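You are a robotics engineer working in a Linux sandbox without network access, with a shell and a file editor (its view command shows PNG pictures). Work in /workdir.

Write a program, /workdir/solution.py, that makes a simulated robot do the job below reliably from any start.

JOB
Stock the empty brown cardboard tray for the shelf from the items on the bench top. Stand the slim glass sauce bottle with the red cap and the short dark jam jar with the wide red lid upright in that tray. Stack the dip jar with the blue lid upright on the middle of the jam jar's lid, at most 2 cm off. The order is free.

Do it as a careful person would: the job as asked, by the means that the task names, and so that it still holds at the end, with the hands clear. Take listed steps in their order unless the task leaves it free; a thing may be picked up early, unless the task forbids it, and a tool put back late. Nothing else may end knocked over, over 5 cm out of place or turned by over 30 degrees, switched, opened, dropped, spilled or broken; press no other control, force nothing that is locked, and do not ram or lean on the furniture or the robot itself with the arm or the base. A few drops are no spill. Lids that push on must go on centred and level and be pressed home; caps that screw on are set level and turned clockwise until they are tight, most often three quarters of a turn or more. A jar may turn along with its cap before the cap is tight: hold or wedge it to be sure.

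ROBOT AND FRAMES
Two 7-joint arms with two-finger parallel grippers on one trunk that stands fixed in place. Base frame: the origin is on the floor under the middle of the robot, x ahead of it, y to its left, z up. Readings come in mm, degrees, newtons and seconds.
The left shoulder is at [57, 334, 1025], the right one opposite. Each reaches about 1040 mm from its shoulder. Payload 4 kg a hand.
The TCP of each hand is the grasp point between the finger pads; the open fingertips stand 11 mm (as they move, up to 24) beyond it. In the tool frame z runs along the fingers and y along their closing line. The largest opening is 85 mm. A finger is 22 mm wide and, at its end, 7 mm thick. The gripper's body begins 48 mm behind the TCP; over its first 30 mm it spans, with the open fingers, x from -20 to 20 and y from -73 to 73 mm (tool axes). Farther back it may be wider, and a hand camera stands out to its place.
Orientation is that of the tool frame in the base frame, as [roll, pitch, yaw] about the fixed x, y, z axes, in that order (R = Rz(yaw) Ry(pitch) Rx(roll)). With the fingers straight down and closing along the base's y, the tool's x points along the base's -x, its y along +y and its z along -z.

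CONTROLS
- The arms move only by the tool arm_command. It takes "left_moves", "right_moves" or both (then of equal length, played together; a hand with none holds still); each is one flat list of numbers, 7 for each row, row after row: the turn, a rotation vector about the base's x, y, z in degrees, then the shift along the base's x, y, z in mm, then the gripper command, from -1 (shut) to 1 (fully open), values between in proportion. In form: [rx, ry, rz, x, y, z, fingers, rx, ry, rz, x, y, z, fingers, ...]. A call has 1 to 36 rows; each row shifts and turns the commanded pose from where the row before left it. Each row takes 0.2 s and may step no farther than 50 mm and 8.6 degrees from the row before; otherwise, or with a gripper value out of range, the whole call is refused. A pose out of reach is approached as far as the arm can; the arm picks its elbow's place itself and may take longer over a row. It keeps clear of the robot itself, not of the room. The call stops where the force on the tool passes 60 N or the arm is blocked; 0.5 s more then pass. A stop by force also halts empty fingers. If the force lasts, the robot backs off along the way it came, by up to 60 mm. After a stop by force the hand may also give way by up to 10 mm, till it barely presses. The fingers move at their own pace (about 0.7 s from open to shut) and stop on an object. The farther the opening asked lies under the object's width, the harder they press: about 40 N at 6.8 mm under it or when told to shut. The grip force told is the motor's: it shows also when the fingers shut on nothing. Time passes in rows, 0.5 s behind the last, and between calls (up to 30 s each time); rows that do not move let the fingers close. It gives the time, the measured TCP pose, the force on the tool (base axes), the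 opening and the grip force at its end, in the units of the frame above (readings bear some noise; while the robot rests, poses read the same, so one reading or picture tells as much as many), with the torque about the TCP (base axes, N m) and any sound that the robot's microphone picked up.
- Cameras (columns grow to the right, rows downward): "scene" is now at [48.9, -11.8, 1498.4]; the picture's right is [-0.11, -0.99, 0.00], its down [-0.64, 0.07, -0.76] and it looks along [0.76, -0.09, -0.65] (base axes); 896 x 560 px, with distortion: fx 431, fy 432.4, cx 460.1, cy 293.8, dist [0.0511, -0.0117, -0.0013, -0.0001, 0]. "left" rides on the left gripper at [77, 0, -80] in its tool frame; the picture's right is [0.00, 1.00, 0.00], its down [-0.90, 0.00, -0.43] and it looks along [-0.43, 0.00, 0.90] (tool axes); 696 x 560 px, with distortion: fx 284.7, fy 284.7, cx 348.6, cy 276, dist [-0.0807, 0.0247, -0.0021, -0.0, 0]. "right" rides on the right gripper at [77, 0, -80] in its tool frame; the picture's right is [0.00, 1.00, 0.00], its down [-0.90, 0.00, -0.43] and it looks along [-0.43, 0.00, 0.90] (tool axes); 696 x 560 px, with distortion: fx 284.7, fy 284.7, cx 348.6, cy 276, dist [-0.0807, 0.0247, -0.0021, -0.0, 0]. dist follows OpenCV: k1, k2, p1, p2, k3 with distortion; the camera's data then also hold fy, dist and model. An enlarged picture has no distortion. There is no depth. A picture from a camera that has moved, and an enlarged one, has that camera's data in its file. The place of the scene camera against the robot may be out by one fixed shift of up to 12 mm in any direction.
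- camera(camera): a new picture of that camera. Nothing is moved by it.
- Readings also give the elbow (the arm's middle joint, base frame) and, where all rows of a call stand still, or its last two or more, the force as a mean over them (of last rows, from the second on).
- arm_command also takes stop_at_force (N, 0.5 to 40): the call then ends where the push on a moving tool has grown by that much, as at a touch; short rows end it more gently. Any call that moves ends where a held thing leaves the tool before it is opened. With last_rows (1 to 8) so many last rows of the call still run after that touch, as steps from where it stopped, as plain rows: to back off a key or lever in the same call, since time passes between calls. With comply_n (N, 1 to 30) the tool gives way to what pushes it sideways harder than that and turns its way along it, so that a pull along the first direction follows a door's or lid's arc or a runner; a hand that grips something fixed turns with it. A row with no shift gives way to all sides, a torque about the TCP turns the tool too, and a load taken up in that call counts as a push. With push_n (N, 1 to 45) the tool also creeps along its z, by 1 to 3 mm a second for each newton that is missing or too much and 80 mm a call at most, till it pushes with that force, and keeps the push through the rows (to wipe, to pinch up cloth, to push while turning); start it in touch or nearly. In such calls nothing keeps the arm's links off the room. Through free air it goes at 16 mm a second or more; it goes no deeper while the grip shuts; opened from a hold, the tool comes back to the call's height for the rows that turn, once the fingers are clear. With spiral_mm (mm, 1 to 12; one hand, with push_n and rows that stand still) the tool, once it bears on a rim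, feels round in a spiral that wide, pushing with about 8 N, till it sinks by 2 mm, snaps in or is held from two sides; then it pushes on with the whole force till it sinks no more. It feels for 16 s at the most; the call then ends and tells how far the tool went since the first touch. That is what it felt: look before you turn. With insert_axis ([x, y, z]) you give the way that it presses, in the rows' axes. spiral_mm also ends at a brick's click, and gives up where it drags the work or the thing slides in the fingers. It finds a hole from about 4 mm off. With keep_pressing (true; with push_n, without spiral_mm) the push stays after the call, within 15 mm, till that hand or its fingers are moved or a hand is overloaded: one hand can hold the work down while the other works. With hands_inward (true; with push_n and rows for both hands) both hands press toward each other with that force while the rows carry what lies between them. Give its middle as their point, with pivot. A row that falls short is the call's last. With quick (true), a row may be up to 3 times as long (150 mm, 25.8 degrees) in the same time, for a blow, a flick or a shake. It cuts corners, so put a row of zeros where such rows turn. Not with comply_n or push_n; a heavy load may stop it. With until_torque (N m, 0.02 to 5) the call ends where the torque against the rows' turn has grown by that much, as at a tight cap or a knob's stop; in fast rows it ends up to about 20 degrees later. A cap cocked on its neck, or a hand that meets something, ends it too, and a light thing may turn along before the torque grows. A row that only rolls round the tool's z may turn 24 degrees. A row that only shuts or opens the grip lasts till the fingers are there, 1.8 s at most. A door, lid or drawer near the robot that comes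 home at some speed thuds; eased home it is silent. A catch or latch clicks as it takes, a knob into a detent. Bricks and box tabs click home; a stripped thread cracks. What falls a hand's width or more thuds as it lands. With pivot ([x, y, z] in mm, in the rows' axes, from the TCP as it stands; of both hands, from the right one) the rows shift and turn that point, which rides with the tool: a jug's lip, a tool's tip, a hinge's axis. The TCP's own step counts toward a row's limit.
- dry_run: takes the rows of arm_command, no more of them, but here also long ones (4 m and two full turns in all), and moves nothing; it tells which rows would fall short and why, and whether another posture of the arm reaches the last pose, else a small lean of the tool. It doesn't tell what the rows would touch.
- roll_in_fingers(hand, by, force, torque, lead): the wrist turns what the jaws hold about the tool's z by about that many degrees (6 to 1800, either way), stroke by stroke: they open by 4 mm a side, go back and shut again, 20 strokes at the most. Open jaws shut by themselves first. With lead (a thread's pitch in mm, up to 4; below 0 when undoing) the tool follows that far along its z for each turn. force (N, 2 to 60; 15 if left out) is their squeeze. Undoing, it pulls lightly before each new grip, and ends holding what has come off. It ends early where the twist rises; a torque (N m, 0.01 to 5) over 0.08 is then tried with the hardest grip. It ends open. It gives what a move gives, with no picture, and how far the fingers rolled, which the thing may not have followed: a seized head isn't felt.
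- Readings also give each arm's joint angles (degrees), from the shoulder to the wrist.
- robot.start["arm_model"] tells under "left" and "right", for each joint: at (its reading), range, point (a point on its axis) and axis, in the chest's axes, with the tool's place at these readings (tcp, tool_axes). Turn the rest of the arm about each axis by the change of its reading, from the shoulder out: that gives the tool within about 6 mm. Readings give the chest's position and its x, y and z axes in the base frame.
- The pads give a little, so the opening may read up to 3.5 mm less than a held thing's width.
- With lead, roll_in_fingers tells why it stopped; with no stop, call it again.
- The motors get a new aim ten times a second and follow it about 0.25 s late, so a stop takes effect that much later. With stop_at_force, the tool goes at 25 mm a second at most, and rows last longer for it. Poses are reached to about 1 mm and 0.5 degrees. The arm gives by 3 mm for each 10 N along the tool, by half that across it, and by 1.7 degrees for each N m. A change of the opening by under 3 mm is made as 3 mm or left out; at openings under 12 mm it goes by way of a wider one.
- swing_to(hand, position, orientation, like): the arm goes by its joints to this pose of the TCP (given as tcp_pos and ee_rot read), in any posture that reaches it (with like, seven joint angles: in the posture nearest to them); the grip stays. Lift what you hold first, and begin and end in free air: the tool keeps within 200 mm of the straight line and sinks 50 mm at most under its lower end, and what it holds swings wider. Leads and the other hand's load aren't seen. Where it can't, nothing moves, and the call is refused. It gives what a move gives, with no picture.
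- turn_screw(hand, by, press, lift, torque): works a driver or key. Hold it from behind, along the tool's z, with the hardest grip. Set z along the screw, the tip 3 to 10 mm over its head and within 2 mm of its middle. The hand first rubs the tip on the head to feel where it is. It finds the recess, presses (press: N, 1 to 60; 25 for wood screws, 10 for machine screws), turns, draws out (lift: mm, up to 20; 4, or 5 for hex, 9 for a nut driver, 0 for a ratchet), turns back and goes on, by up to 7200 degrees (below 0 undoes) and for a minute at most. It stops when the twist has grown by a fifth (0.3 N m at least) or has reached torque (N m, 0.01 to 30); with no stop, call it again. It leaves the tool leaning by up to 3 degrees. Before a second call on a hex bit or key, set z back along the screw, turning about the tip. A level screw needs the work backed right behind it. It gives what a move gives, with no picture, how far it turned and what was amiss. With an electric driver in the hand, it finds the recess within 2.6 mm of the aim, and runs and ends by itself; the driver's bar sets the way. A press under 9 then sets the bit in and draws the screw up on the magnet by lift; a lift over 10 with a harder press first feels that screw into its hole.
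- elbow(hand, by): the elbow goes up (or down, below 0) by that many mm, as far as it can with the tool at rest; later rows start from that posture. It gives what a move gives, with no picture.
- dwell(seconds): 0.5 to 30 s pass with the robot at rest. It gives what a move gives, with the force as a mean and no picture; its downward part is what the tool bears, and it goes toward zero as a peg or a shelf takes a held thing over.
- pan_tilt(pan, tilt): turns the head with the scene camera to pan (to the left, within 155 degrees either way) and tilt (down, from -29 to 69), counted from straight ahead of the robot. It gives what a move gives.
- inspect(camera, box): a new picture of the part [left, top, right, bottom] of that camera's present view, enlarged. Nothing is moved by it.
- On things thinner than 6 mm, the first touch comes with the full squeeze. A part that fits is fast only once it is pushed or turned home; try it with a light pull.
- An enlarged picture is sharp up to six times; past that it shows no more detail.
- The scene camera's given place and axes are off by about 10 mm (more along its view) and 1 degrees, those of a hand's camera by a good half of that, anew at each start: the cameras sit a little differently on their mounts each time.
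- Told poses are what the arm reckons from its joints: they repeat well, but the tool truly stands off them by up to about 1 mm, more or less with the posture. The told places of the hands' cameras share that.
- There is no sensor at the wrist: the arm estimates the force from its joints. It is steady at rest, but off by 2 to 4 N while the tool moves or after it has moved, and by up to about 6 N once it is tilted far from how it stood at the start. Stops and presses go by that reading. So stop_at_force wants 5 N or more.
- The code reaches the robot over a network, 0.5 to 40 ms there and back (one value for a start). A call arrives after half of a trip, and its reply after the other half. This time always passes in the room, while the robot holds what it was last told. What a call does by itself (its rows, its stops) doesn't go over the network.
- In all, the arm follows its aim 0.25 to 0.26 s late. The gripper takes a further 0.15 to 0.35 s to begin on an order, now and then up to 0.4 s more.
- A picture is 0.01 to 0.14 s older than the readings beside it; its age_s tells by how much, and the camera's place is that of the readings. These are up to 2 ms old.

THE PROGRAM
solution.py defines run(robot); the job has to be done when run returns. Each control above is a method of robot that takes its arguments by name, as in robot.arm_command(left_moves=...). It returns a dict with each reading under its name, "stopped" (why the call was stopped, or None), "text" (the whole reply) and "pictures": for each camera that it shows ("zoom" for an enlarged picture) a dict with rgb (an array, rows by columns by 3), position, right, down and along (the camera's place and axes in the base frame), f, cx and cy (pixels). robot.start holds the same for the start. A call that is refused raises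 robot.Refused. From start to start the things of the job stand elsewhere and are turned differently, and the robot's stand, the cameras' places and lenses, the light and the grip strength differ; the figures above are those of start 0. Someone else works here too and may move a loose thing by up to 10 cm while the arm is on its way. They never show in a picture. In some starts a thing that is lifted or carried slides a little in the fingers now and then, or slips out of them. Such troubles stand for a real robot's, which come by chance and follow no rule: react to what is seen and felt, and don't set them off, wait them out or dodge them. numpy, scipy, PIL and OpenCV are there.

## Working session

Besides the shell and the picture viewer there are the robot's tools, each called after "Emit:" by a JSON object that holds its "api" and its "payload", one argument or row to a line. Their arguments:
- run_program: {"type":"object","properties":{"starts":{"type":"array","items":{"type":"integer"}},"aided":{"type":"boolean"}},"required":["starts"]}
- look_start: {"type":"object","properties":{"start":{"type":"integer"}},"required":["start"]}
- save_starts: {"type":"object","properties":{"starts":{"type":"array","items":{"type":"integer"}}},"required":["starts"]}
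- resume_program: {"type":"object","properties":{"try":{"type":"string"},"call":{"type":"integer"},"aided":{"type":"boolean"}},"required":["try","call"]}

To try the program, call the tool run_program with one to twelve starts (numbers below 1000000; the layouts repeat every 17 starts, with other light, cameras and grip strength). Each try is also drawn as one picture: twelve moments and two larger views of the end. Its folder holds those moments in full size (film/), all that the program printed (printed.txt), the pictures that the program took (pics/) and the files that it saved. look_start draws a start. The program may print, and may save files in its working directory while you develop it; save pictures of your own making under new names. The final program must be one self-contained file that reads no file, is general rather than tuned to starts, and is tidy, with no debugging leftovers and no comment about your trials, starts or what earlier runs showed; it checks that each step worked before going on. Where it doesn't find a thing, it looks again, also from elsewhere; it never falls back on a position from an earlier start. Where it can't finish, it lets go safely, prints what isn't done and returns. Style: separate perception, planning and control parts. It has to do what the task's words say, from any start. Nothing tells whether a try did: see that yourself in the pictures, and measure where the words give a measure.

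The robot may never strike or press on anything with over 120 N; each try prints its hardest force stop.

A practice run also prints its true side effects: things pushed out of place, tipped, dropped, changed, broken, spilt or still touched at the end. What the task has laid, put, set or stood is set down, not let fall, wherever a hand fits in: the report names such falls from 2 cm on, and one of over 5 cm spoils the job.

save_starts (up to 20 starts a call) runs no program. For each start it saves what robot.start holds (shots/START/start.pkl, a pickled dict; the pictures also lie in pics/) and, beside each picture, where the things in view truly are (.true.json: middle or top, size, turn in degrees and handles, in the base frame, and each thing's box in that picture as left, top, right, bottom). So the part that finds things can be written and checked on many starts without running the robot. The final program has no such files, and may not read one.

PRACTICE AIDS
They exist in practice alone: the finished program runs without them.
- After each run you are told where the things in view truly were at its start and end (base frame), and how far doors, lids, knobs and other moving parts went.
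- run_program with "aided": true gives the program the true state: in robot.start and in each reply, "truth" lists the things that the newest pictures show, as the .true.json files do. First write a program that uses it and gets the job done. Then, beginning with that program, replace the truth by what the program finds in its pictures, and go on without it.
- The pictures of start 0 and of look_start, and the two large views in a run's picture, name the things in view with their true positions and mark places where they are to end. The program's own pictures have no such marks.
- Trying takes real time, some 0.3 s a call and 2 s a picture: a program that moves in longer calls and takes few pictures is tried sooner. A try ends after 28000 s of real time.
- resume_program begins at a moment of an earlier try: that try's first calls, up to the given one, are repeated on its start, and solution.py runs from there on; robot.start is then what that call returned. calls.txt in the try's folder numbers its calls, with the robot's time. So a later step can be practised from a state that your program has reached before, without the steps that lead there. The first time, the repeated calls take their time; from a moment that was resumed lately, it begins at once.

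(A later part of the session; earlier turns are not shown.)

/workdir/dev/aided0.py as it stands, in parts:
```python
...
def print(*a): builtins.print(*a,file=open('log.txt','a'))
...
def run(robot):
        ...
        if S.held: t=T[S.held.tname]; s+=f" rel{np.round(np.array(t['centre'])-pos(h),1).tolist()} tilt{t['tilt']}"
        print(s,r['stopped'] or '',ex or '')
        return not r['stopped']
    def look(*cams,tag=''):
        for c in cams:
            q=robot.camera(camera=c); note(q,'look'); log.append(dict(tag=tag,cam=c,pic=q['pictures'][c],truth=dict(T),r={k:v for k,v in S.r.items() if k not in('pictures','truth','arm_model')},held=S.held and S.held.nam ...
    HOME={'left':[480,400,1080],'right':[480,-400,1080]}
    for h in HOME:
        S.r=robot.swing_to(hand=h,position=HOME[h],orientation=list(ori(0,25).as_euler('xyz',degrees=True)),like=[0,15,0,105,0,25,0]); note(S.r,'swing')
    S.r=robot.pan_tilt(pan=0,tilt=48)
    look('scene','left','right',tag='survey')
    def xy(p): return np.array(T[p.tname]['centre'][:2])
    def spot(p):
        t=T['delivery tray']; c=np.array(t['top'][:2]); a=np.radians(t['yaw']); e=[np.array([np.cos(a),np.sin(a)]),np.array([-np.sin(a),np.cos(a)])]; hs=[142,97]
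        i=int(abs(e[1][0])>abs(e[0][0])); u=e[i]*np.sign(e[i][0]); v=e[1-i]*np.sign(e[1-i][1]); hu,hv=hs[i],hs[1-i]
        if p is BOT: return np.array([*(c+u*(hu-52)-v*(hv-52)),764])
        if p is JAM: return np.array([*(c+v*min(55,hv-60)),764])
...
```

```bash
cd /workdir; grep -E ' l \[' runs/005_start4/log.txt | cut -c1-165 | sed -n '6,13p'; python3 - <<'E'
import pickle,cv2,numpy as np
L=pickle.load(open('runs/005_start7/log.pkl','rb'))
print([(i,e['tag'],e['cam']) for i,e in enumerate(L)])
sel=[e for e in L if e['cam']!='scene' and e['tag'] in('hover','down','lifted','pre','above','left')]
ims=[]
for e in sel:
    im=cv2.resize(e['pic']['rgb'][...,::-1].copy(),(435,350),interpolation=cv2.INTER_AREA); cv2.putText(im,e['tag'],(5,20),0,.7,(0,255,255),2); ims.append(im)
ims=ims[:16]
cv2.imwrite('/tmp/a.png',np.vstack([np.hstack(ims[i:i+4]) for i in range(0,16,4)]))
E
```

```text
 66.6 down    l [622.9, 328.9, 832.9] w85.0 g0.1 F[0.7, -0.5, 1.6] T[0.1, 0.27, 0.16] j[-1, 35, 0, 113, -1, 2, 2]  
 68.2 close   l [623.0, 328.4, 834.7] w69.0 g43.1 F[1.2, 0.9, 1.1] T[-0.09, 0.34, 0.02] j[0, 35, 0, 113, -1, 2, 2] rel[0.0, 0.6, -25.7] tilt0  
 69.5 lift    l [622.6, 329.5, 907.1] w68.2 g40.8 F[-0.2, 0.1, -3.4] T[-0.01, -0.04, -0.01] j[0, 27, 0, 109, -1, 14, 2] rel[-0.6, 0.5, -27.1] tilt2  
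 73.1 carry   l [663.3, 15.8, 906.7] w68.2 g41.0 F[-0.5, 1.3, -1.7] T[-0.14, -0.02, 0.03] j[26, 39, -3, 85, 3, 26, -2] rel[-1.3, 1.2, -28.7] tilt6  
 75.6 lower   l [662.7, 15.9, 857.6] w68.2 g40.9 F[-0.5, -1.4, -1.7] T[0.12, 0.1, 0.05] j[26, 43, -2, 88, 4, 19, -2] rel[-0.7, 1.1, -28.6] tilt6  
 78.2 touch   l [662.8, 15.7, 843.8] w68.2 g40.8 F[-0.5, 0.0, 1.3] T[-0.07, 0.07, -0.05] j[26, 44, -2, 88, 4, 18, -2] rel[-0.8, 1.3, -28.8] tilt6 stopped in row 10 (
 79.4 open    l [662.5, 15.8, 843.9] w85.0 g0.0 F[-0.5, -0.4, 0.8] T[-0.06, 0.11, -0.07] j[26, 44, -2, 89, 4, 17, -3] rel[7.5, -1.8, -30.9] tilt0  
 80.7 leave   l [662.5, 16.2, 914.0] w85.0 g0.1 F[-0.1, 0.3, -1.1] T[-0.26, -0.04, -0.02] j[26, 38, -3, 85, 3, 26, -2]  
[(0, 'survey', 'scene'), (1, 'survey', 'left'), (2, 'survey', 'right'), (3, 'over', 'right'), (4, 'hover', 'right'), (5, 'roll', 'right'), (6, 'roll', 'right'), (7, 'roll', 'right'), (8, 'down', 'right'), (9, 'lifted', 'right'), (10, 'pre', 'right'), (11, 'pre', 'scene'), (12, 'left', 'right'), (13, 'survey', 'scene'), (14, 'survey', 'right'), (15, 'over', 'left'), (16, 'hover', 'left'), (17, 'roll', 'left'), (18, 'roll', 'left'), (19, 'roll', 'left'), (20, 'down', 'left'), (21, 'lifted', 'left'), (22, 'pre', 'left'), (23, 'pre', 'scene'), (24, 'left', 'left'), (25, 'survey', 'scene'), (26, 'survey', 'left'), (27, 'over', 'right'), (28, 'hover', 'right'), (29, 'down', 'right'), (30, 'lifted', 'right'), (31, 'pre', 'right'), (32, 'pre', 'scene'), (33, 'above', 'right'), (34, 'above', 'scene'), (35, 'left', 'right'), (36, 'survey', 'scene'), (37, 'survey', 'right')]
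```

View /tmp/a.png

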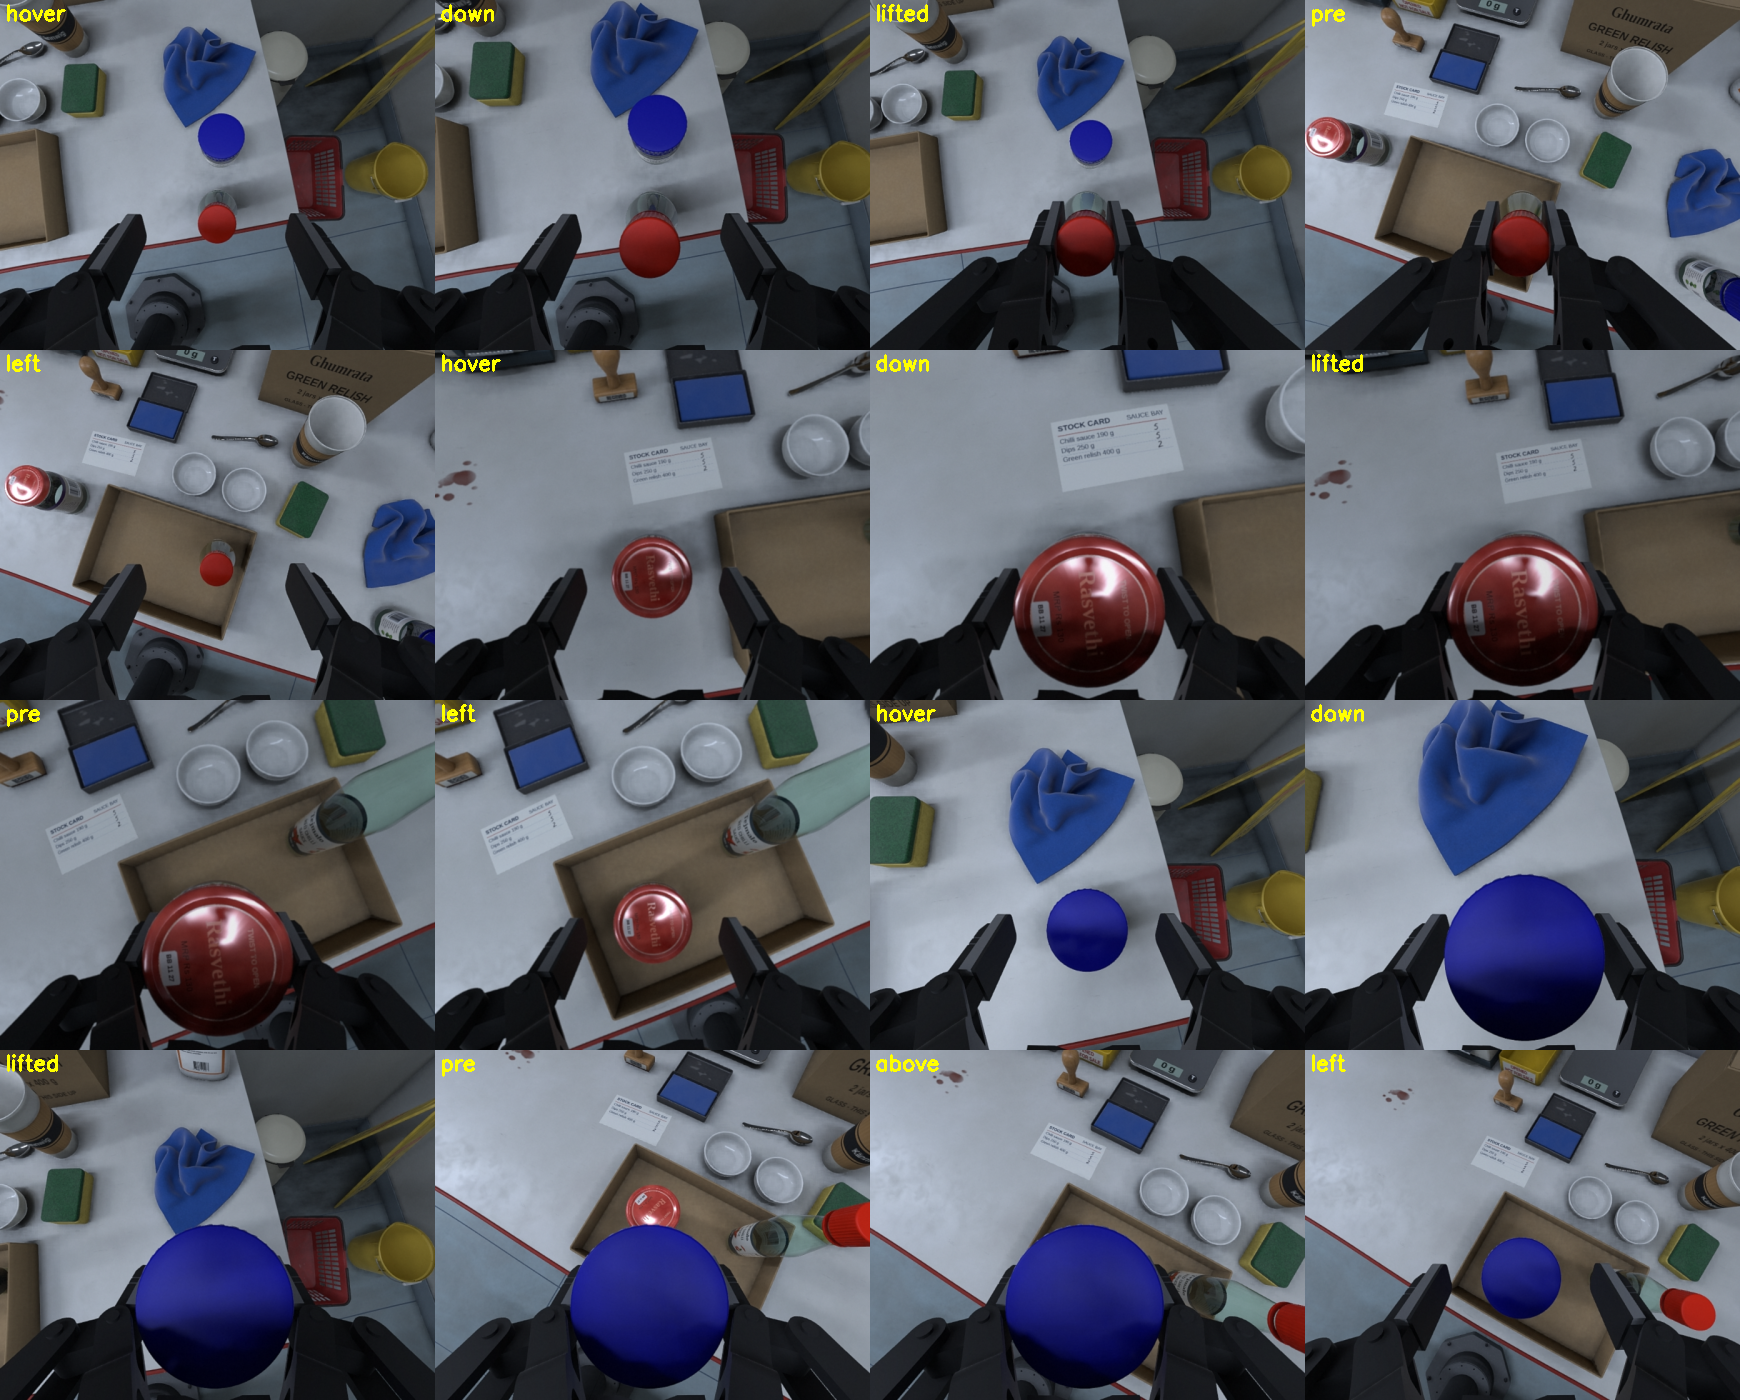

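```bash
cd /workdir; for d in runs/005_*; do echo -n "$(grep -E ' (close|lift|lower) +l ' $d/log.txt | grep -o ' w[0-9.]* g[0-9.]*' | tr -d '\n') |"; done; echo
cat > dev/p1.py <<'E'
"""Stock the cardboard tray: stand the sauce bottle and the jam jar in it, stack the dip jar on the jam jar.

Lengths are in mm and angles in degrees, in the robot's base frame unless stated otherwise.
"""
from dataclasses import dataclass
from functools import cached_property

import cv2
import numpy as np
from scipy.optimize import least_squares
from scipy.spatial.transform import Rotation

UP = np.array([0.0, 0.0, 1.0])
BENCH_Z = 760.0
TRAY_HALF = np.array([145.0, 100.0])
TRAY_WALL = 3.0
TRAY_RIM_Z = BENCH_Z + 45.0
TRAY_FLOOR_Z = BENCH_Z + 4.0


@dataclass(frozen=True)
class Product:
    """A jar or bottle: a round body under a coloured lid, and where the fingers take it."""
    name: str
    colour: str
    radius: float
    height: float
    lid_radius: float
    lid_height: float
    grip_depth: float
    grip_width: float


BOTTLE = Product("sauce bottle", "red", 23.5, 197.0, 14.5, 19.0, 10.0, 29.0)
JAM = Product("jam jar", "red", 35.5, 101.0, 32.5, 12.0, 29.0, 70.0)
DIP = Product("dip jar", "blue", 32.0, 103.0, 31.0, 18.0, 28.0, 63.0)
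PRODUCTS = (BOTTLE, JAM, DIP)


def direction(heading):
    return np.array([np.cos(np.radians(heading)), np.sin(np.radians(heading)), 0.0])


def heading_of(vector):
    return float(np.degrees(np.arctan2(vector[1], vector[0])))


def gap(a, b):
    """Level distance between two points."""
    return float(np.hypot(a[0] - b[0], a[1] - b[1]))

E
cat > dev/col.py <<'E'
import pickle,glob,cv2,numpy as np
def wb(rgb):
    im=rgb.astype('f4'); s=im[::4,::4].reshape(-1,3); v=s.max(1); sat=(v-s.min(1))/(v+1)
    g=s[(sat<.3)&(v<250)]; g=g[g.sum(1)>=np.percentile(g.sum(1),70)]; w=np.median(g,0); return im*(160/w),w
ims=[]
for s,i in ((1,0),(2,1),(5,2),(6,32),(10,31),(11,22),(8,36),(3,17)):
    L=pickle.load(open(f'/workdir/runs/005_start{s}/log.pkl','rb')); e=L[i]
    im,w=wb(e['pic']['rgb']); print(s,e['cam'],w)
    im=cv2.GaussianBlur(im,(0,0),.7)
    R,G,B=im[...,0],im[...,1],im[...,2]
    red=(R-G-abs(G-B))/(R+G+30); blue=(B-G-2*abs(G-R))/(B+G+30); brown=((R-B)-3*abs(G-B-.55*(R-B)))/(R+B+20)
    o=np.clip(np.dstack([blue/.4,brown/.25,red/.4]),0,1)*255
    a=np.hstack([np.clip(im[...,::-1],0,255),o]).astype('u1')
    if e['cam']=='scene': a=np.hstack([a[:,100:796],a[:,996:1692]])
    ims.append(cv2.resize(a,(920,370),interpolation=cv2.INTER_AREA))
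cv2.imwrite('/tmp/a.png',np.vstack([np.hstack(ims[i:i+2]) for i in range(0,8,2)]))
E
python3 dev/col.py
```

```text
 w68.9 g26.6 w68.9 g27.2 w68.9 g26.6 | w70.8 g27.7 w70.8 g27.2 w70.8 g27.6 | w69.2 g24.6 w69.2 g25.1 w69.2 g25.2 | w68.8 g37.2 w68.8 g36.8 w68.4 g37.0 | w68.4 g31.9 w68.4 g32.0 w68.4 g32.1 | w68.5 g32.9 w68.5 g33.1 w68.5 g32.7 | w69.0 g43.1 w68.2 g40.8 w68.2 g40.9 | w70.0 g32.9 w70.0 g32.5 w68.4 g28.6 | w68.3 g35.6 w68.3 g35.6 w68.3 g35.5 | w70.3 g37.7 w70.3 g37.5 w70.3 g37.5 | w68.8 g21.5 w68.8 g20.9 w68.8 g21.0 | w69.2 g39.1 w69.2 g39.7 w69.2 g39.5 |
1 scene [115. 123. 135.]
2 left [152. 160. 165.]
5 right [120. 127. 135.]
6 scene [138. 149. 158.]
10 right [179. 188. 197.]
11 left [141. 147. 156.]
8 scene [139. 147. 153.]
3 left [136. 144. 150.]
```

View /tmp/a.png

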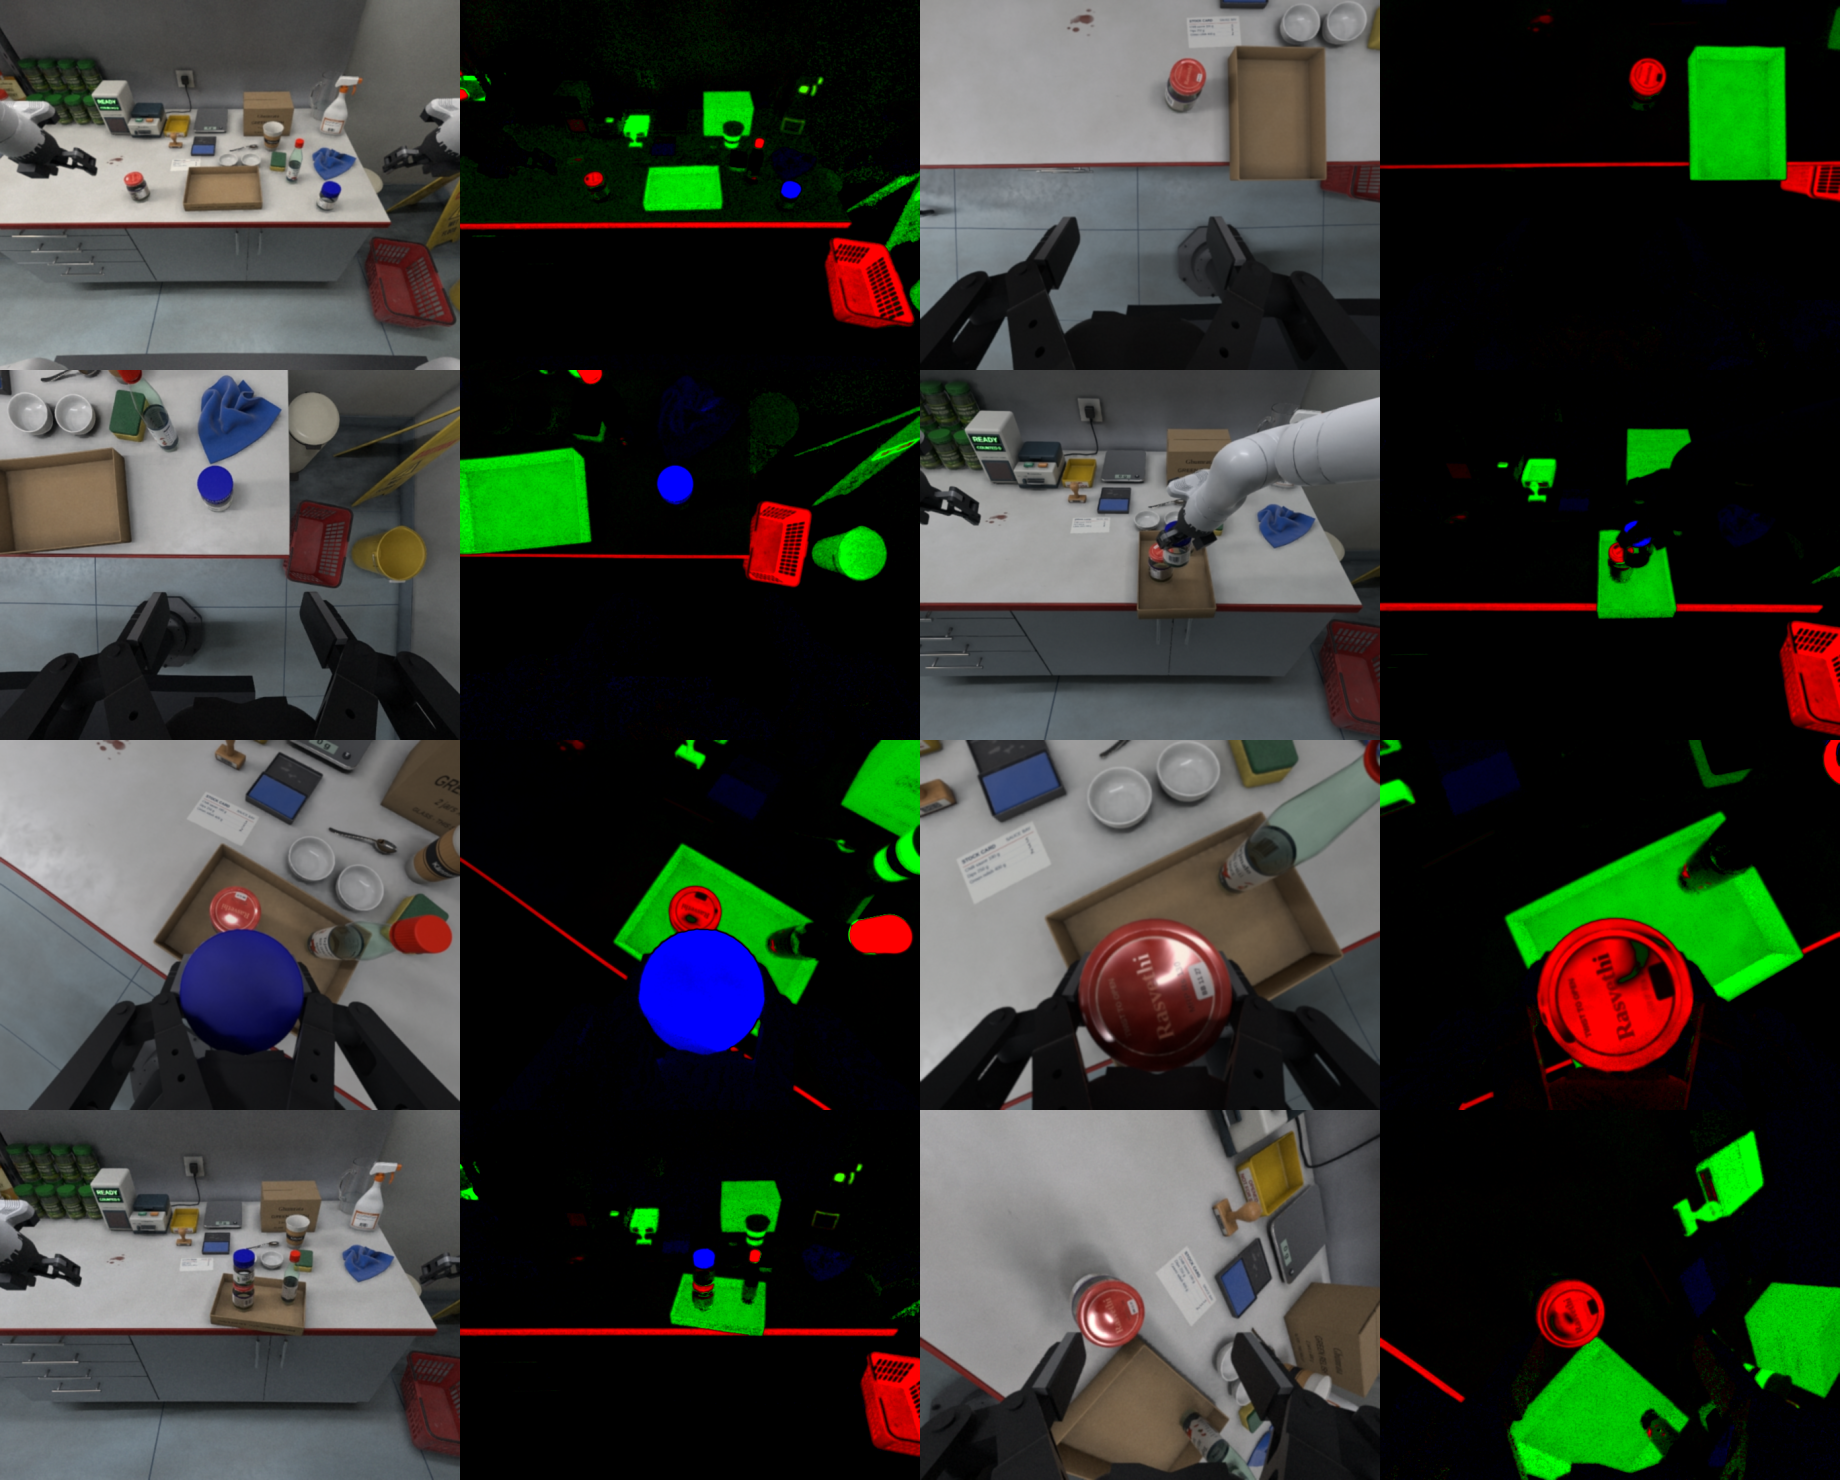

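```bash
cd /workdir/dev; cat >> p1.py <<'E'

@dataclass
class Item:
    """Where a product is: the middle of its lid and its axis, from the foot to the lid."""
    product: Product
    lid: np.ndarray
    axis: np.ndarray

    @classmethod
    def standing(cls, product, place, support_z):
        return cls(product, np.array([place[0], place[1], support_z + product.height - product.lid_height / 2]), UP)

    @property
    def top(self):
        return self.lid + self.axis * self.product.lid_height / 2

    @property
    def foot(self):
        return self.top - self.axis * self.product.height

    @property
    def tilt(self):
        return float(np.degrees(np.arccos(np.clip(self.axis[2], -1, 1))))


@dataclass
class Tray:
    """The tray's middle on its floor and the heading of its long side."""
    centre: np.ndarray
    heading: float

    @property
    def axes(self):
        return np.array([direction(self.heading), direction(self.heading + 90)])

    def room(self, points):
        """Distance from points to the nearest wall; below zero outside the tray."""
        return (TRAY_HALF - TRAY_WALL - np.abs((points - self.centre) @ self.axes.T)).min(axis=-1)

    def support_z(self, point):
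        return TRAY_FLOOR_Z if self.room(point) > 0 else BENCH_Z

E
cat > p2.py <<'E'

# ---------------------------------------------------------------- perception

SEARCH_X = np.arange(400.0, 1000.0, 4.0)
SEARCH_Y = np.arange(-720.0, 820.0, 4.0)
CELL = 4.0
RING = np.array([direction(a)[:2] for a in np.arange(0, 360, 10)])
MOUNT_SPREAD = {"scene": np.array([10, 10, 12, 0.8, 0.8, 0.8]),
                "left": np.array([4, 4, 5, 0.5, 0.5, 0.5]),
                "right": np.array([4, 4, 5, 0.5, 0.5, 0.5])}


class View:
    """One picture, undistorted and white-balanced, with the place of its camera."""

    def __init__(self, camera, picture, mounts):
        self.camera, self.mounts = camera, mounts
        self.focus = np.array([picture["f"], picture.get("fy", picture["f"])])
        self.middle = np.array([picture["cx"], picture["cy"]])
        self.told_position = np.array(picture["position"], float)
        self.told_axes = Rotation.from_matrix(np.array([picture[k] for k in ("right", "down", "along")]).T)
        lens = np.diag([*self.focus, 1.0])
        lens[:2, 2] = self.middle
        self.rgb = cv2.undistort(np.ascontiguousarray(picture["rgb"]), lens,
                                 np.array(picture.get("dist", np.zeros(5)), float))
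        self.size = np.array(self.rgb.shape[1::-1])
        self.place(mounts[camera])

    def place(self, mount):
        """Apply a correction of the camera's mount: a shift and a turn in the camera's own axes."""
        self.position = self.told_position + self.told_axes.apply(mount[:3])
        self.axes = (self.told_axes * Rotation.from_rotvec(mount[3:], degrees=True)).as_matrix()

    def project(self, points):
        local = (points - self.position) @ self.axes
        return self.middle + self.focus * local[..., :2] / np.maximum(local[..., 2:], 1.0)

    def shows(self, pixels, border=3):
        return ((pixels >= border) & (pixels < self.size - border)).all(axis=-1)

    @cached_property
    def colours(self):
        """How red, blue and brown each pixel is, from 0 to 1."""
        rgb = cv2.GaussianBlur(self.rgb.astype(np.float32), (0, 0), 0.7)
        sample = rgb[::4, ::4].reshape(-1, 3)
        bright = sample.max(axis=1)
        grey = sample[(np.ptp(sample, axis=1) < 0.3 * bright + 1) & (bright < 250)]
        white = np.median(grey[grey.sum(axis=1) >= np.percentile(grey.sum(axis=1), 70)], axis=0)
        r, g, b = np.moveaxis(rgb * (160 / np.maximum(white, 1)), 2, 0)
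        maps = {"red": (r - g - np.abs(g - b)) / (r + g + 30) / 0.4,
                "blue": (b - g - 2 * np.abs(g - r)) / (b + g + 30) / 0.45,
                "brown": (r - b - 3 * np.abs(g - b - 0.55 * (r - b))) / (r + b + 20) / 0.2}
        return {name: np.clip(strength, 0, 1).astype(np.float32) for name, strength in maps.items()}

    def sample(self, colour, pixels):
        return cv2.remap(self.colours[colour], np.clip(pixels, -9, 9999).astype(np.float32), None, cv2.INTER_LINEAR)

    def from_above(self, colour, z):
        """The colour's strength on the level plane at height z, over the search grid."""
        x, y = np.meshgrid(SEARCH_X, SEARCH_Y, indexing="ij")
        return self.sample(colour, self.project(np.dstack([x, y, np.full_like(x, z)])))


class Outline:
    """Points round the outline of a convex shape in a view, each with the colour edge found near it."""
    POINTS = 64

    def __init__(self, view, colour, corners, reach):
        self.view = view
        pixels = view.project(corners)
        hull = cv2.convexHull(pixels.astype(np.float32), returnPoints=False).ravel()
        following = np.roll(hull, -1)
        sides = pixels[following] - pixels[hull]
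        lengths = np.linalg.norm(sides, axis=1) + 1e-9
        along = (np.arange(self.POINTS) + 0.5) / self.POINTS * lengths.sum()
        side = np.searchsorted(np.cumsum(lengths), along)
        self.first, self.second = hull[side], following[side]
        self.share = 1 - ((np.cumsum(lengths)[side] - along) / lengths[side])[:, None]
        self.normals = sides[side, ::-1] * [1, -1] / lengths[side, None]
        points = self.points(corners)
        offsets = np.arange(-reach - 2, reach + 2.1, 0.25)
        profile = view.sample(colour, points[:, None] + offsets[:, None] * self.normals[:, None])
        total = np.cumsum(np.pad(profile, ((0, 0), (1, 0))), axis=1)
        inside, outside = (total[:, 8:-9] - total[:, :-17]) / 8, (total[:, 17:] - total[:, 9:-8]) / 8
        steps = (inside - outside) * (outside < 0.45)
        offsets = offsets[8:-8]
        best = np.argmax(steps * (1 - 0.3 * np.abs(offsets) / reach), axis=1)
        self.edges = points + offsets[best, None] * self.normals
        self.in_view = view.shows(self.edges)
        self.found = self.in_view & (steps[np.arange(self.POINTS), best] > 0.2)

    def points(self, corners):
        pixels = self.view.project(corners)
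        return pixels[self.first] * (1 - self.share) + pixels[self.second] * self.share

    def misses(self, corners):
        return ((self.points(corners) - self.edges) * self.normals).sum(axis=1)[self.found]


def fit_outline(views, colour, shape, start, spread, reaches):
    """Adjust a shape's parameters until its outline lies on the colour's edges in the views.

    Returns the parameters and, for each view, the share of the outline that is matched.
    """
    values = start = np.array(start, float)
    for reach in reaches:
        outlines = [Outline(view, colour, shape(values), reach) for view in views]

        def misses(trial):
            corners = shape(trial)
            return np.concatenate([outline.misses(corners) for outline in outlines] + [(trial - start) / spread])

        values = least_squares(misses, values, loss="cauchy", f_scale=max(0.8, reach / 4), max_nfev=12).x
    corners = shape(values)
    tolerances = [1.0 + 0.008 * min(np.ptp(view.project(corners), axis=0).max(), 250) for view in views]
    return values, np.array([(np.abs(outline.misses(corners)) < tolerance).sum() / Outline.POINTS
                             for outline, tolerance in zip(outlines, tolerances)])


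def lid_corners(item):
    across = np.cross(item.axis, [1.0, 0.0, 0.0] if abs(item.axis[0]) < 0.7 else [0.0, 1.0, 0.0])
    across /= np.linalg.norm(across)
    ring = item.product.lid_radius * RING @ np.array([across, np.cross(item.axis, across)])
    return np.vstack([item.top + ring, 2 * item.lid - item.top + ring])


def tray_corners(values):
    tray = Tray(np.array([values[0], values[1], 0.0]), values[2])
    ring = tray.centre + np.array([[1, 1], [1, -1], [-1, -1], [-1, 1]]) * TRAY_HALF @ tray.axes
    return np.vstack([ring + UP * BENCH_Z, ring + UP * TRAY_RIM_Z])


def peaks(score, least, count, apart):
    """The places of the highest separate maxima of a map over the search grid."""
    score, found = score.copy(), []
    while len(found) < count and score.max() > least:
        i, j = np.unravel_index(score.argmax(), score.shape)
        found.append(np.array([SEARCH_X[i], SEARCH_Y[j], 0.0]))
        cv2.circle(score, (int(j), int(i)), int(apart / CELL), -1.0, -1)
    return found


def contrast(strength, inside, around):
    """Mean strength inside a template, less that around it, with the template at each place."""
    return cv2.filter2D(strength, -1, inside / inside.sum() - around / around.sum(), borderType=cv2.BORDER_CONSTANT)


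def lid_seeds(view, product, z):
    """Places where a patch of about the lid's size and colour shows, if it is at height z."""
    span = np.arange(-16, 17) * CELL
    radius = np.hypot(*np.meshgrid(span, span)) / product.lid_radius
    score = contrast(view.from_above(product.colour, z), radius < 1, (radius > 1.4) & (radius < 2))
    return peaks(score, 0.25, 3, 2 * product.lid_radius)


def fit_standing(view, product, place, support_z):
    """The standing product near a place, and how well its lid's outline matches."""
    start = Item.standing(product, place, support_z)
    if not view.shows(view.project(start.lid), border=0):
        return start, 0.0
    corners = lid_corners(start)
    reach = float(np.clip(0.15 * np.ptp(view.project(corners), axis=0).max(), 4, 20))
    shift, (match,) = fit_outline([view], product.colour, lambda v: corners + [v[0], v[1], 0.0],
                                  [0, 0], 30.0, (reach, reach / 2, 3))
    return Item.standing(product, start.lid[:2] + shift, support_z), match


def find_standing(views, product, support_z_of, last=None):
    """The place where most views see the product standing: the item and the sum of their matches."""
    sightings = []
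    for view in views:
        seeds = lid_seeds(view, product, Item.standing(product, (0, 0), support_z_of(UP)).lid[2])
        if last is not None and all(gap(seed, last.lid) > 6 for seed in seeds):
            seeds.append(last.lid)
        for seed in seeds:
            item, match = fit_standing(view, product, seed, support_z_of(seed))
            if match > 0.5:
                sightings.append((view, item, match))
    best, best_total = None, 0.0
    for _, anchor, _ in sightings:
        group = {view: (item, match) for view, item, match in sorted(sightings, key=lambda s: s[2])
                 if gap(item.lid, anchor.lid) < 40}
        total = sum(match for _, match in group.values())
        if total > best_total:
            weights = [match ** 2 / np.linalg.norm(item.lid - view.position) ** 4 for view, (item, match) in group.items()]
            lid = np.average([item.lid for item, _ in group.values()], axis=0, weights=weights)
            best, best_total = Item.standing(product, lid, support_z_of(lid)), total
    return best, best_total


def find_tray(views, last=None):
    """The tray's pose and how well its outline matches in the best view."""
    strength = np.mean([view.from_above("brown", (BENCH_Z + TRAY_RIM_Z) / 2) for view in views], axis=0)
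    span = np.arange(-56, 57) * CELL
    cells = np.dstack([*np.meshgrid(span, span, indexing="ij"), np.zeros((len(span),) * 2)])
    starts = []
    for heading in range(0, 180, 10):
        room = Tray(np.zeros(3), heading).room(cells)
        score = contrast(strength, room > 0, (room < -20) & (room > -45))
        starts += [(score.max(), (*place[:2], heading)) for place in peaks(score, 0.1, 1, CELL)]
    starts = [start for _, start in sorted(starts, reverse=True)[:2]]
    if last is not None:
        starts.append((*last.centre[:2], last.heading))
    fits = [fit_outline(views, "brown", tray_corners, start, np.array([60, 60, 20]), (24, 12, 6)) for start in starts]
    if not fits:
        return None, 0.0
    values = max(fits, key=lambda fit: fit[1].sum())[0]
    match = max(fit_outline([view], "brown", tray_corners, values, np.array([20, 20, 3]), (14, 6, 3))[1][0]
                for view in views)
    return Tray(np.array([values[0], values[1], TRAY_FLOOR_Z]), values[2]), match


def fit_held(view, expected, hinge):
    """The held item's pose, allowing for a slide and for a turn about the fingers' closing line."""
    def item_at(values):
        return Item(expected.product, expected.lid + values[:3],
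                    Rotation.from_rotvec(hinge * values[3], degrees=True).apply(expected.axis))

    fits = [fit_outline([view], expected.product.colour, lambda v: lid_corners(item_at(v)), [0, 0, -drop, 0],
                        np.array([10, 10, 15, 8]), (24, 12, 6, 3)) for drop in (0, 15)]
    values, (match,) = max(fits, key=lambda fit: fit[1][0])
    return item_at(values), match


def solve_mounts(landmarks, mounts):
    """The mount corrections that make all sightings of each landmark agree, and the worst miss in pixels.

    A landmark is a list of (view, pixel, point): one lid's middle, seen in several views.
    """
    cameras = list(mounts)
    spread = np.concatenate([MOUNT_SPREAD[camera] for camera in cameras])

    def misses(values):
        found = [0.5 * values[:len(spread)] / spread]
        for sightings, place in zip(landmarks, values[len(spread):].reshape(-1, 2)):
            for view, pixel, point in sightings:
                view.place(values[6 * cameras.index(view.camera):][:6])
                found.append(view.project(np.array([*place, point[2]])) - pixel)
        return np.concatenate(found)

    start = np.concatenate([mounts[camera] for camera in cameras] + [s[0][2][:2] for s in landmarks])
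    solved = least_squares(misses, start, loss="soft_l1", f_scale=1.5).x
    worst = np.abs(misses(solved)[len(spread):]).max()
    return {camera: solved[6 * i:6 * i + 6] for i, camera in enumerate(cameras)}, worst

E
cat > t1.py <<'E'
import pickle,glob,sys,time
exec(open('/workdir/dev/p1.py').read()+open('/workdir/dev/p2.py').read())
TN={BOTTLE:'red chilli sauce bottle',JAM:'small jam jar',DIP:'mint dip jar'}
np.set_printoptions(precision=1,suppress=True,linewidth=200)
for f in sorted(glob.glob('/workdir/runs/00[45]_*/log.pkl')):
    L=pickle.load(open(f,'rb')); M={c:np.zeros(6) for c in MOUNT_SPREAD}
    V=lambda i:View(L[i]['cam'],L[i]['pic'],M)
    tr=lambda i,p:np.array(L[i]['truth'][TN[p]]['centre'][:2])
    t=time.time(); vs=[V(i) for i in range(3)]
    tray,m=find_tray(vs); T=L[2]['truth']['delivery tray']
    s=f"{f[18:-8]} tray{tray.centre[:2]-T['top'][:2]} {(tray.heading-T['yaw']+90)%180-90:.1f} {m:.2f}"
    I={}
    for p in PRODUCTS:
        I[p],m=find_standing(vs,p,tray.support_z); s+=f" {I[p].lid[:2]-tr(2,p)}{m:.2f}"
    print(s,f'{time.time()-t:.1f}s')
    def marks(vs):
        out=[]
        for p in PRODUCTS:
            g=[]
            for v in vs:
                it,m=find_standing([v],p,tray.support_z,I[p])
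                if m>.7 and gap(it.lid,I[p].lid)<40: g.append((v,v.project(it.lid),it.lid))
            if len(g)>1: out.append(g)
        return out
    LM=marks(vs); s='    '
    for p,h,d,idx in ((BOTTLE,4,8,(5,6,7)),(JAM,16,20,(17,18,19))):
        it,m=fit_standing(V(h),p,I[p].lid,BENCH_Z); s+=f" raw{it.lid[:2]-tr(h,p)}"
        if p is JAM: I[BOTTLE]=Item.standing(BOTTLE,tr(17,BOTTLE),764)
        LM+=marks([V(i) for i in idx]); M2,w=solve_mounts(LM,M); M.update(M2)
        it,m=fit_standing(V(h),p,I[p].lid,BENCH_Z); s+=f" w{w:.1f} cal{it.lid[:2]-tr(h,p)}{m:.2f}"
        it,m=fit_standing(V(d),p,it.lid,BENCH_Z); s+=f" {it.lid[:2]-tr(h,p)}{m:.2f}"
    it,m=fit_standing(V(28),DIP,I[DIP].lid,BENCH_Z); s+=f" dip{it.lid[:2]-tr(28,DIP)}{m:.2f}"
    it,m=fit_standing(V(31),JAM,tr(31,JAM)+4,764); s+=f" pre{it.lid[:2]-tr(31,JAM)}{m:.2f}"
    it,m=fit_standing(V(25),JAM,tr(31,JAM)+4,764); s+=f" scene{it.lid[:2]-tr(31,JAM)}{m:.2f}"
    print(s)
E
python3 t1.py
```

```text
start0 tray[-1.   1.4] 1.3 1.00 [ 2.5 -1.5]1.78 [-6.4  3.3]2.00 [ 1.8 -0.5]2.00 0.5s
     raw[2.6 0.8] w0.8 cal[-0.3 -0. ]0.94 [ 0.4 -0.1]0.92 raw[-1.9  4.4] w0.8 cal[1.5 1.2]0.53 [ 3.6 -1.2]0.38 dip[0.5 0.4]0.61 pre[-0.8  0.3]0.91 scene[-0.3  0.9]1.00
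start1 tray[ 8.7 -5.6] -0.6 0.98 [ 2.5 -2. ]1.00 [11.2 -6.2]2.00 [-0.1 -3.8]1.89 0.4s
     raw[ 5.8 -0.5] w0.1 cal[ 2.7 -0.9]0.48 [ 3.5 -1.6]0.45 raw[ 4.  -4.1] w0.4 cal[-2.3  0.1]1.00 [-3.2 -1.3]0.59 dip[4.  0.1]0.39 pre[-1.4 -1.5]0.56 scene[ 0.8 -1. ]1.00
start10 tray[ -8.8 -11.8] 0.7 0.89 [-10.3  -6.2]1.91 [-2.6 -6. ]0.98 [ -9.7 -10.1]1.92 0.5s
     raw[-2.3 -6. ] w0.4 cal[-1.8 -5.2]0.27 [-0.7 -4.7]0.33 raw[ 2.1 -4.4] w0.4 cal[ 2.1 -4.4]0.28 [ 2.2 -0.7]0.19 dip[-1.6 -5.3]0.31 pre[-1.2 -6.3]0.42 scene[ -9.8 -13. ]1.00
start11 tray[4.  1.9] 1.0 1.00 [ 30.3 -11.2]0.95 [ 3.4 -2.2]2.00 [ 1.6 -1.5]1.61 0.4s
     raw[ 30.3 -11.2] w0.2 cal[ 30.3 -11.2]0.00 [ 30.3 -11.2]0.00 raw[ 2.9 -0.6] w0.6 cal[ 0.4 -1.6]1.00 [ 0.8 -2.1]0.88 dip[-0.6 -0.2]1.00 pre[-0.3  0.4]1.00 scene[1.8 1.6]1.00
start12 tray[5.  6.3] -0.3 0.97 [0.  3.9]2.00 [3.6 0.6]1.97 [1.2 5.7]1.94 0.4s
     raw[3.1 6.2] w0.3 cal[-0.9  1.3]1.00 [-1.4  1.2]0.89 raw[-1.7  2.2] w0.4 cal[-2.6  0.2]0.53 [-5.6 -0.1]0.42 dip[-0.4  1.2]1.00 pre[-1.3  0.7]0.84 scene[1.1 0.4]1.00
start2 tray[1.9 5.3] 0.0 1.00 [3.8 8. ]1.66 [-5.   9.7]1.75 [4.9 2.7]1.94 0.4s
     raw[9.2 4.4] w0.3 cal[-2.6  0.3]1.00 [-2.8  0.6]0.59 raw[4.7 1.4] w0.3 cal[4.7 1.4]0.45 [8.1 1.9]0.27 dip[-2.6 -0.2]1.00 pre[-1.7  0.5]0.67 scene[-1.2  3.5]1.00
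start3 tray[-0.9  1.1] -0.3 1.00 [-1.9  2.9]1.80 [ 3.7 -5.1]2.00 [-3.5  2.7]2.00 0.5s
     raw[-1.3  2.1] w0.4 cal[-0.9 -0.6]0.95 [-0.4 -0.9]0.97 raw[-2.7 -2.7] w0.4 cal[-4.6 -1. ]0.48 [-7.8 -2.1]0.36 dip[-1.1 -0.8]1.00 pre[-0.5 -1.1]0.95 scene[3.  0.4]1.00
start4 tray[16.6  4.7] 0.9 0.81 [ 42.8 -29.8]0.75 [1.6 3.8]2.00 [16.4 -3.1]1.44 0.4s
     raw[ 42.8 -29.8] w0.1 cal[ 42.8 -29.8]0.00 [ 42.8 -29.8]0.00 raw[3.6 0.5] w0.1 cal[3.6 0.5]0.61 [2.4 0.3]0.44 dip[-0.1 -3.1]0.47 pre[ 3.8 -0.8]0.66 scene[ 6.8 -5.6]1.00
start5 tray[-2.2  0.5] -0.4 0.98 [ -4.1 -16.8]1.00 [-6.1  2.3]1.61 [-3.  -1.9]1.92 0.4s
     raw[ -5.8 -14.9] w0.2 cal[ -5.1 -15.1]0.03 [ -8.8 -12.7]0.03 raw[0.7 1.2] w0.2 cal[0.7 1.2]0.36 [-0.   0.9]0.23 dip[ 0.6 -1.6]0.61 pre[-1.1  0. ]1.00 scene[4.5 1. ]1.00
start6 tray[  5.1 -14.9] 1.3 0.52 [ 0.6 -1.8]1.00 [51.5 -3.8]1.00 [ 4.3 -6.8]1.64 0.4s
     raw[ 5.6 -1.7] w0.1 cal[2.4 0.2]0.52 [ 2.3 -1.7]0.42 raw[50.2  7.6] w0.1 cal[50.2  7.6]0.06 [50.4  7.5]0.03 dip[3.8 1.7]0.38 pre[-2.9 -1.1]0.53 scene[ 9.5 -2.9]1.00
start7 tray[ 4.7 -3.6] -0.3 1.00 [7.3 0.7]1.42 [ 4.5 -1.5]1.64 [8.5 1.5]1.58 0.4s
     raw[-1.8  2.2] w0.6 cal[-3.4 -0. ]0.52 [-4.  -0.6]0.41 raw[-5.1  1.6] w0.6 cal[-2.7 -0.1]0.98 [-5.6 -0. ]0.47 dip[-5.1  2. ]0.36 pre[-0.8 -1.1]0.50 scene[-6.5  1. ]1.00
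start8 tray[-10.2 -26.5] -0.7 0.58 [-4.8 -5.4]1.98 [ 3.7 -0.6]2.00 [-4.7 -0.8]2.00 0.4s
     raw[ 0.7 -1.9] w0.6 cal[0.4 0.8]0.92 [0.5 0.7]0.95 raw[-1.8  2.3] w1.2 cal[-2.2  0.4]0.98 [-3.8  0.5]0.45 dip[1.2 0. ]1.00 pre[-0.2  0.3]0.98 scene[ 2.3 -4.2]1.00
start9 tray[-6.2 -8.6] -1.3 0.61 [-4.4 -0.1]2.00 [ 9.1 -6. ]1.92 [-6.2  3.9]1.91 0.4s
     raw[0.7 0.5] w0.5 cal[0.4 0.2]0.89 [1.  0.2]0.73 raw[1.6 2.5] w0.5 cal[1.6 2.5]0.42 [2.9 3.9]0.38 dip[ 0.9 -0.7]0.50 pre[-2.2 -1.4]0.89 scene[ 7.5 -6.1]1.00
```

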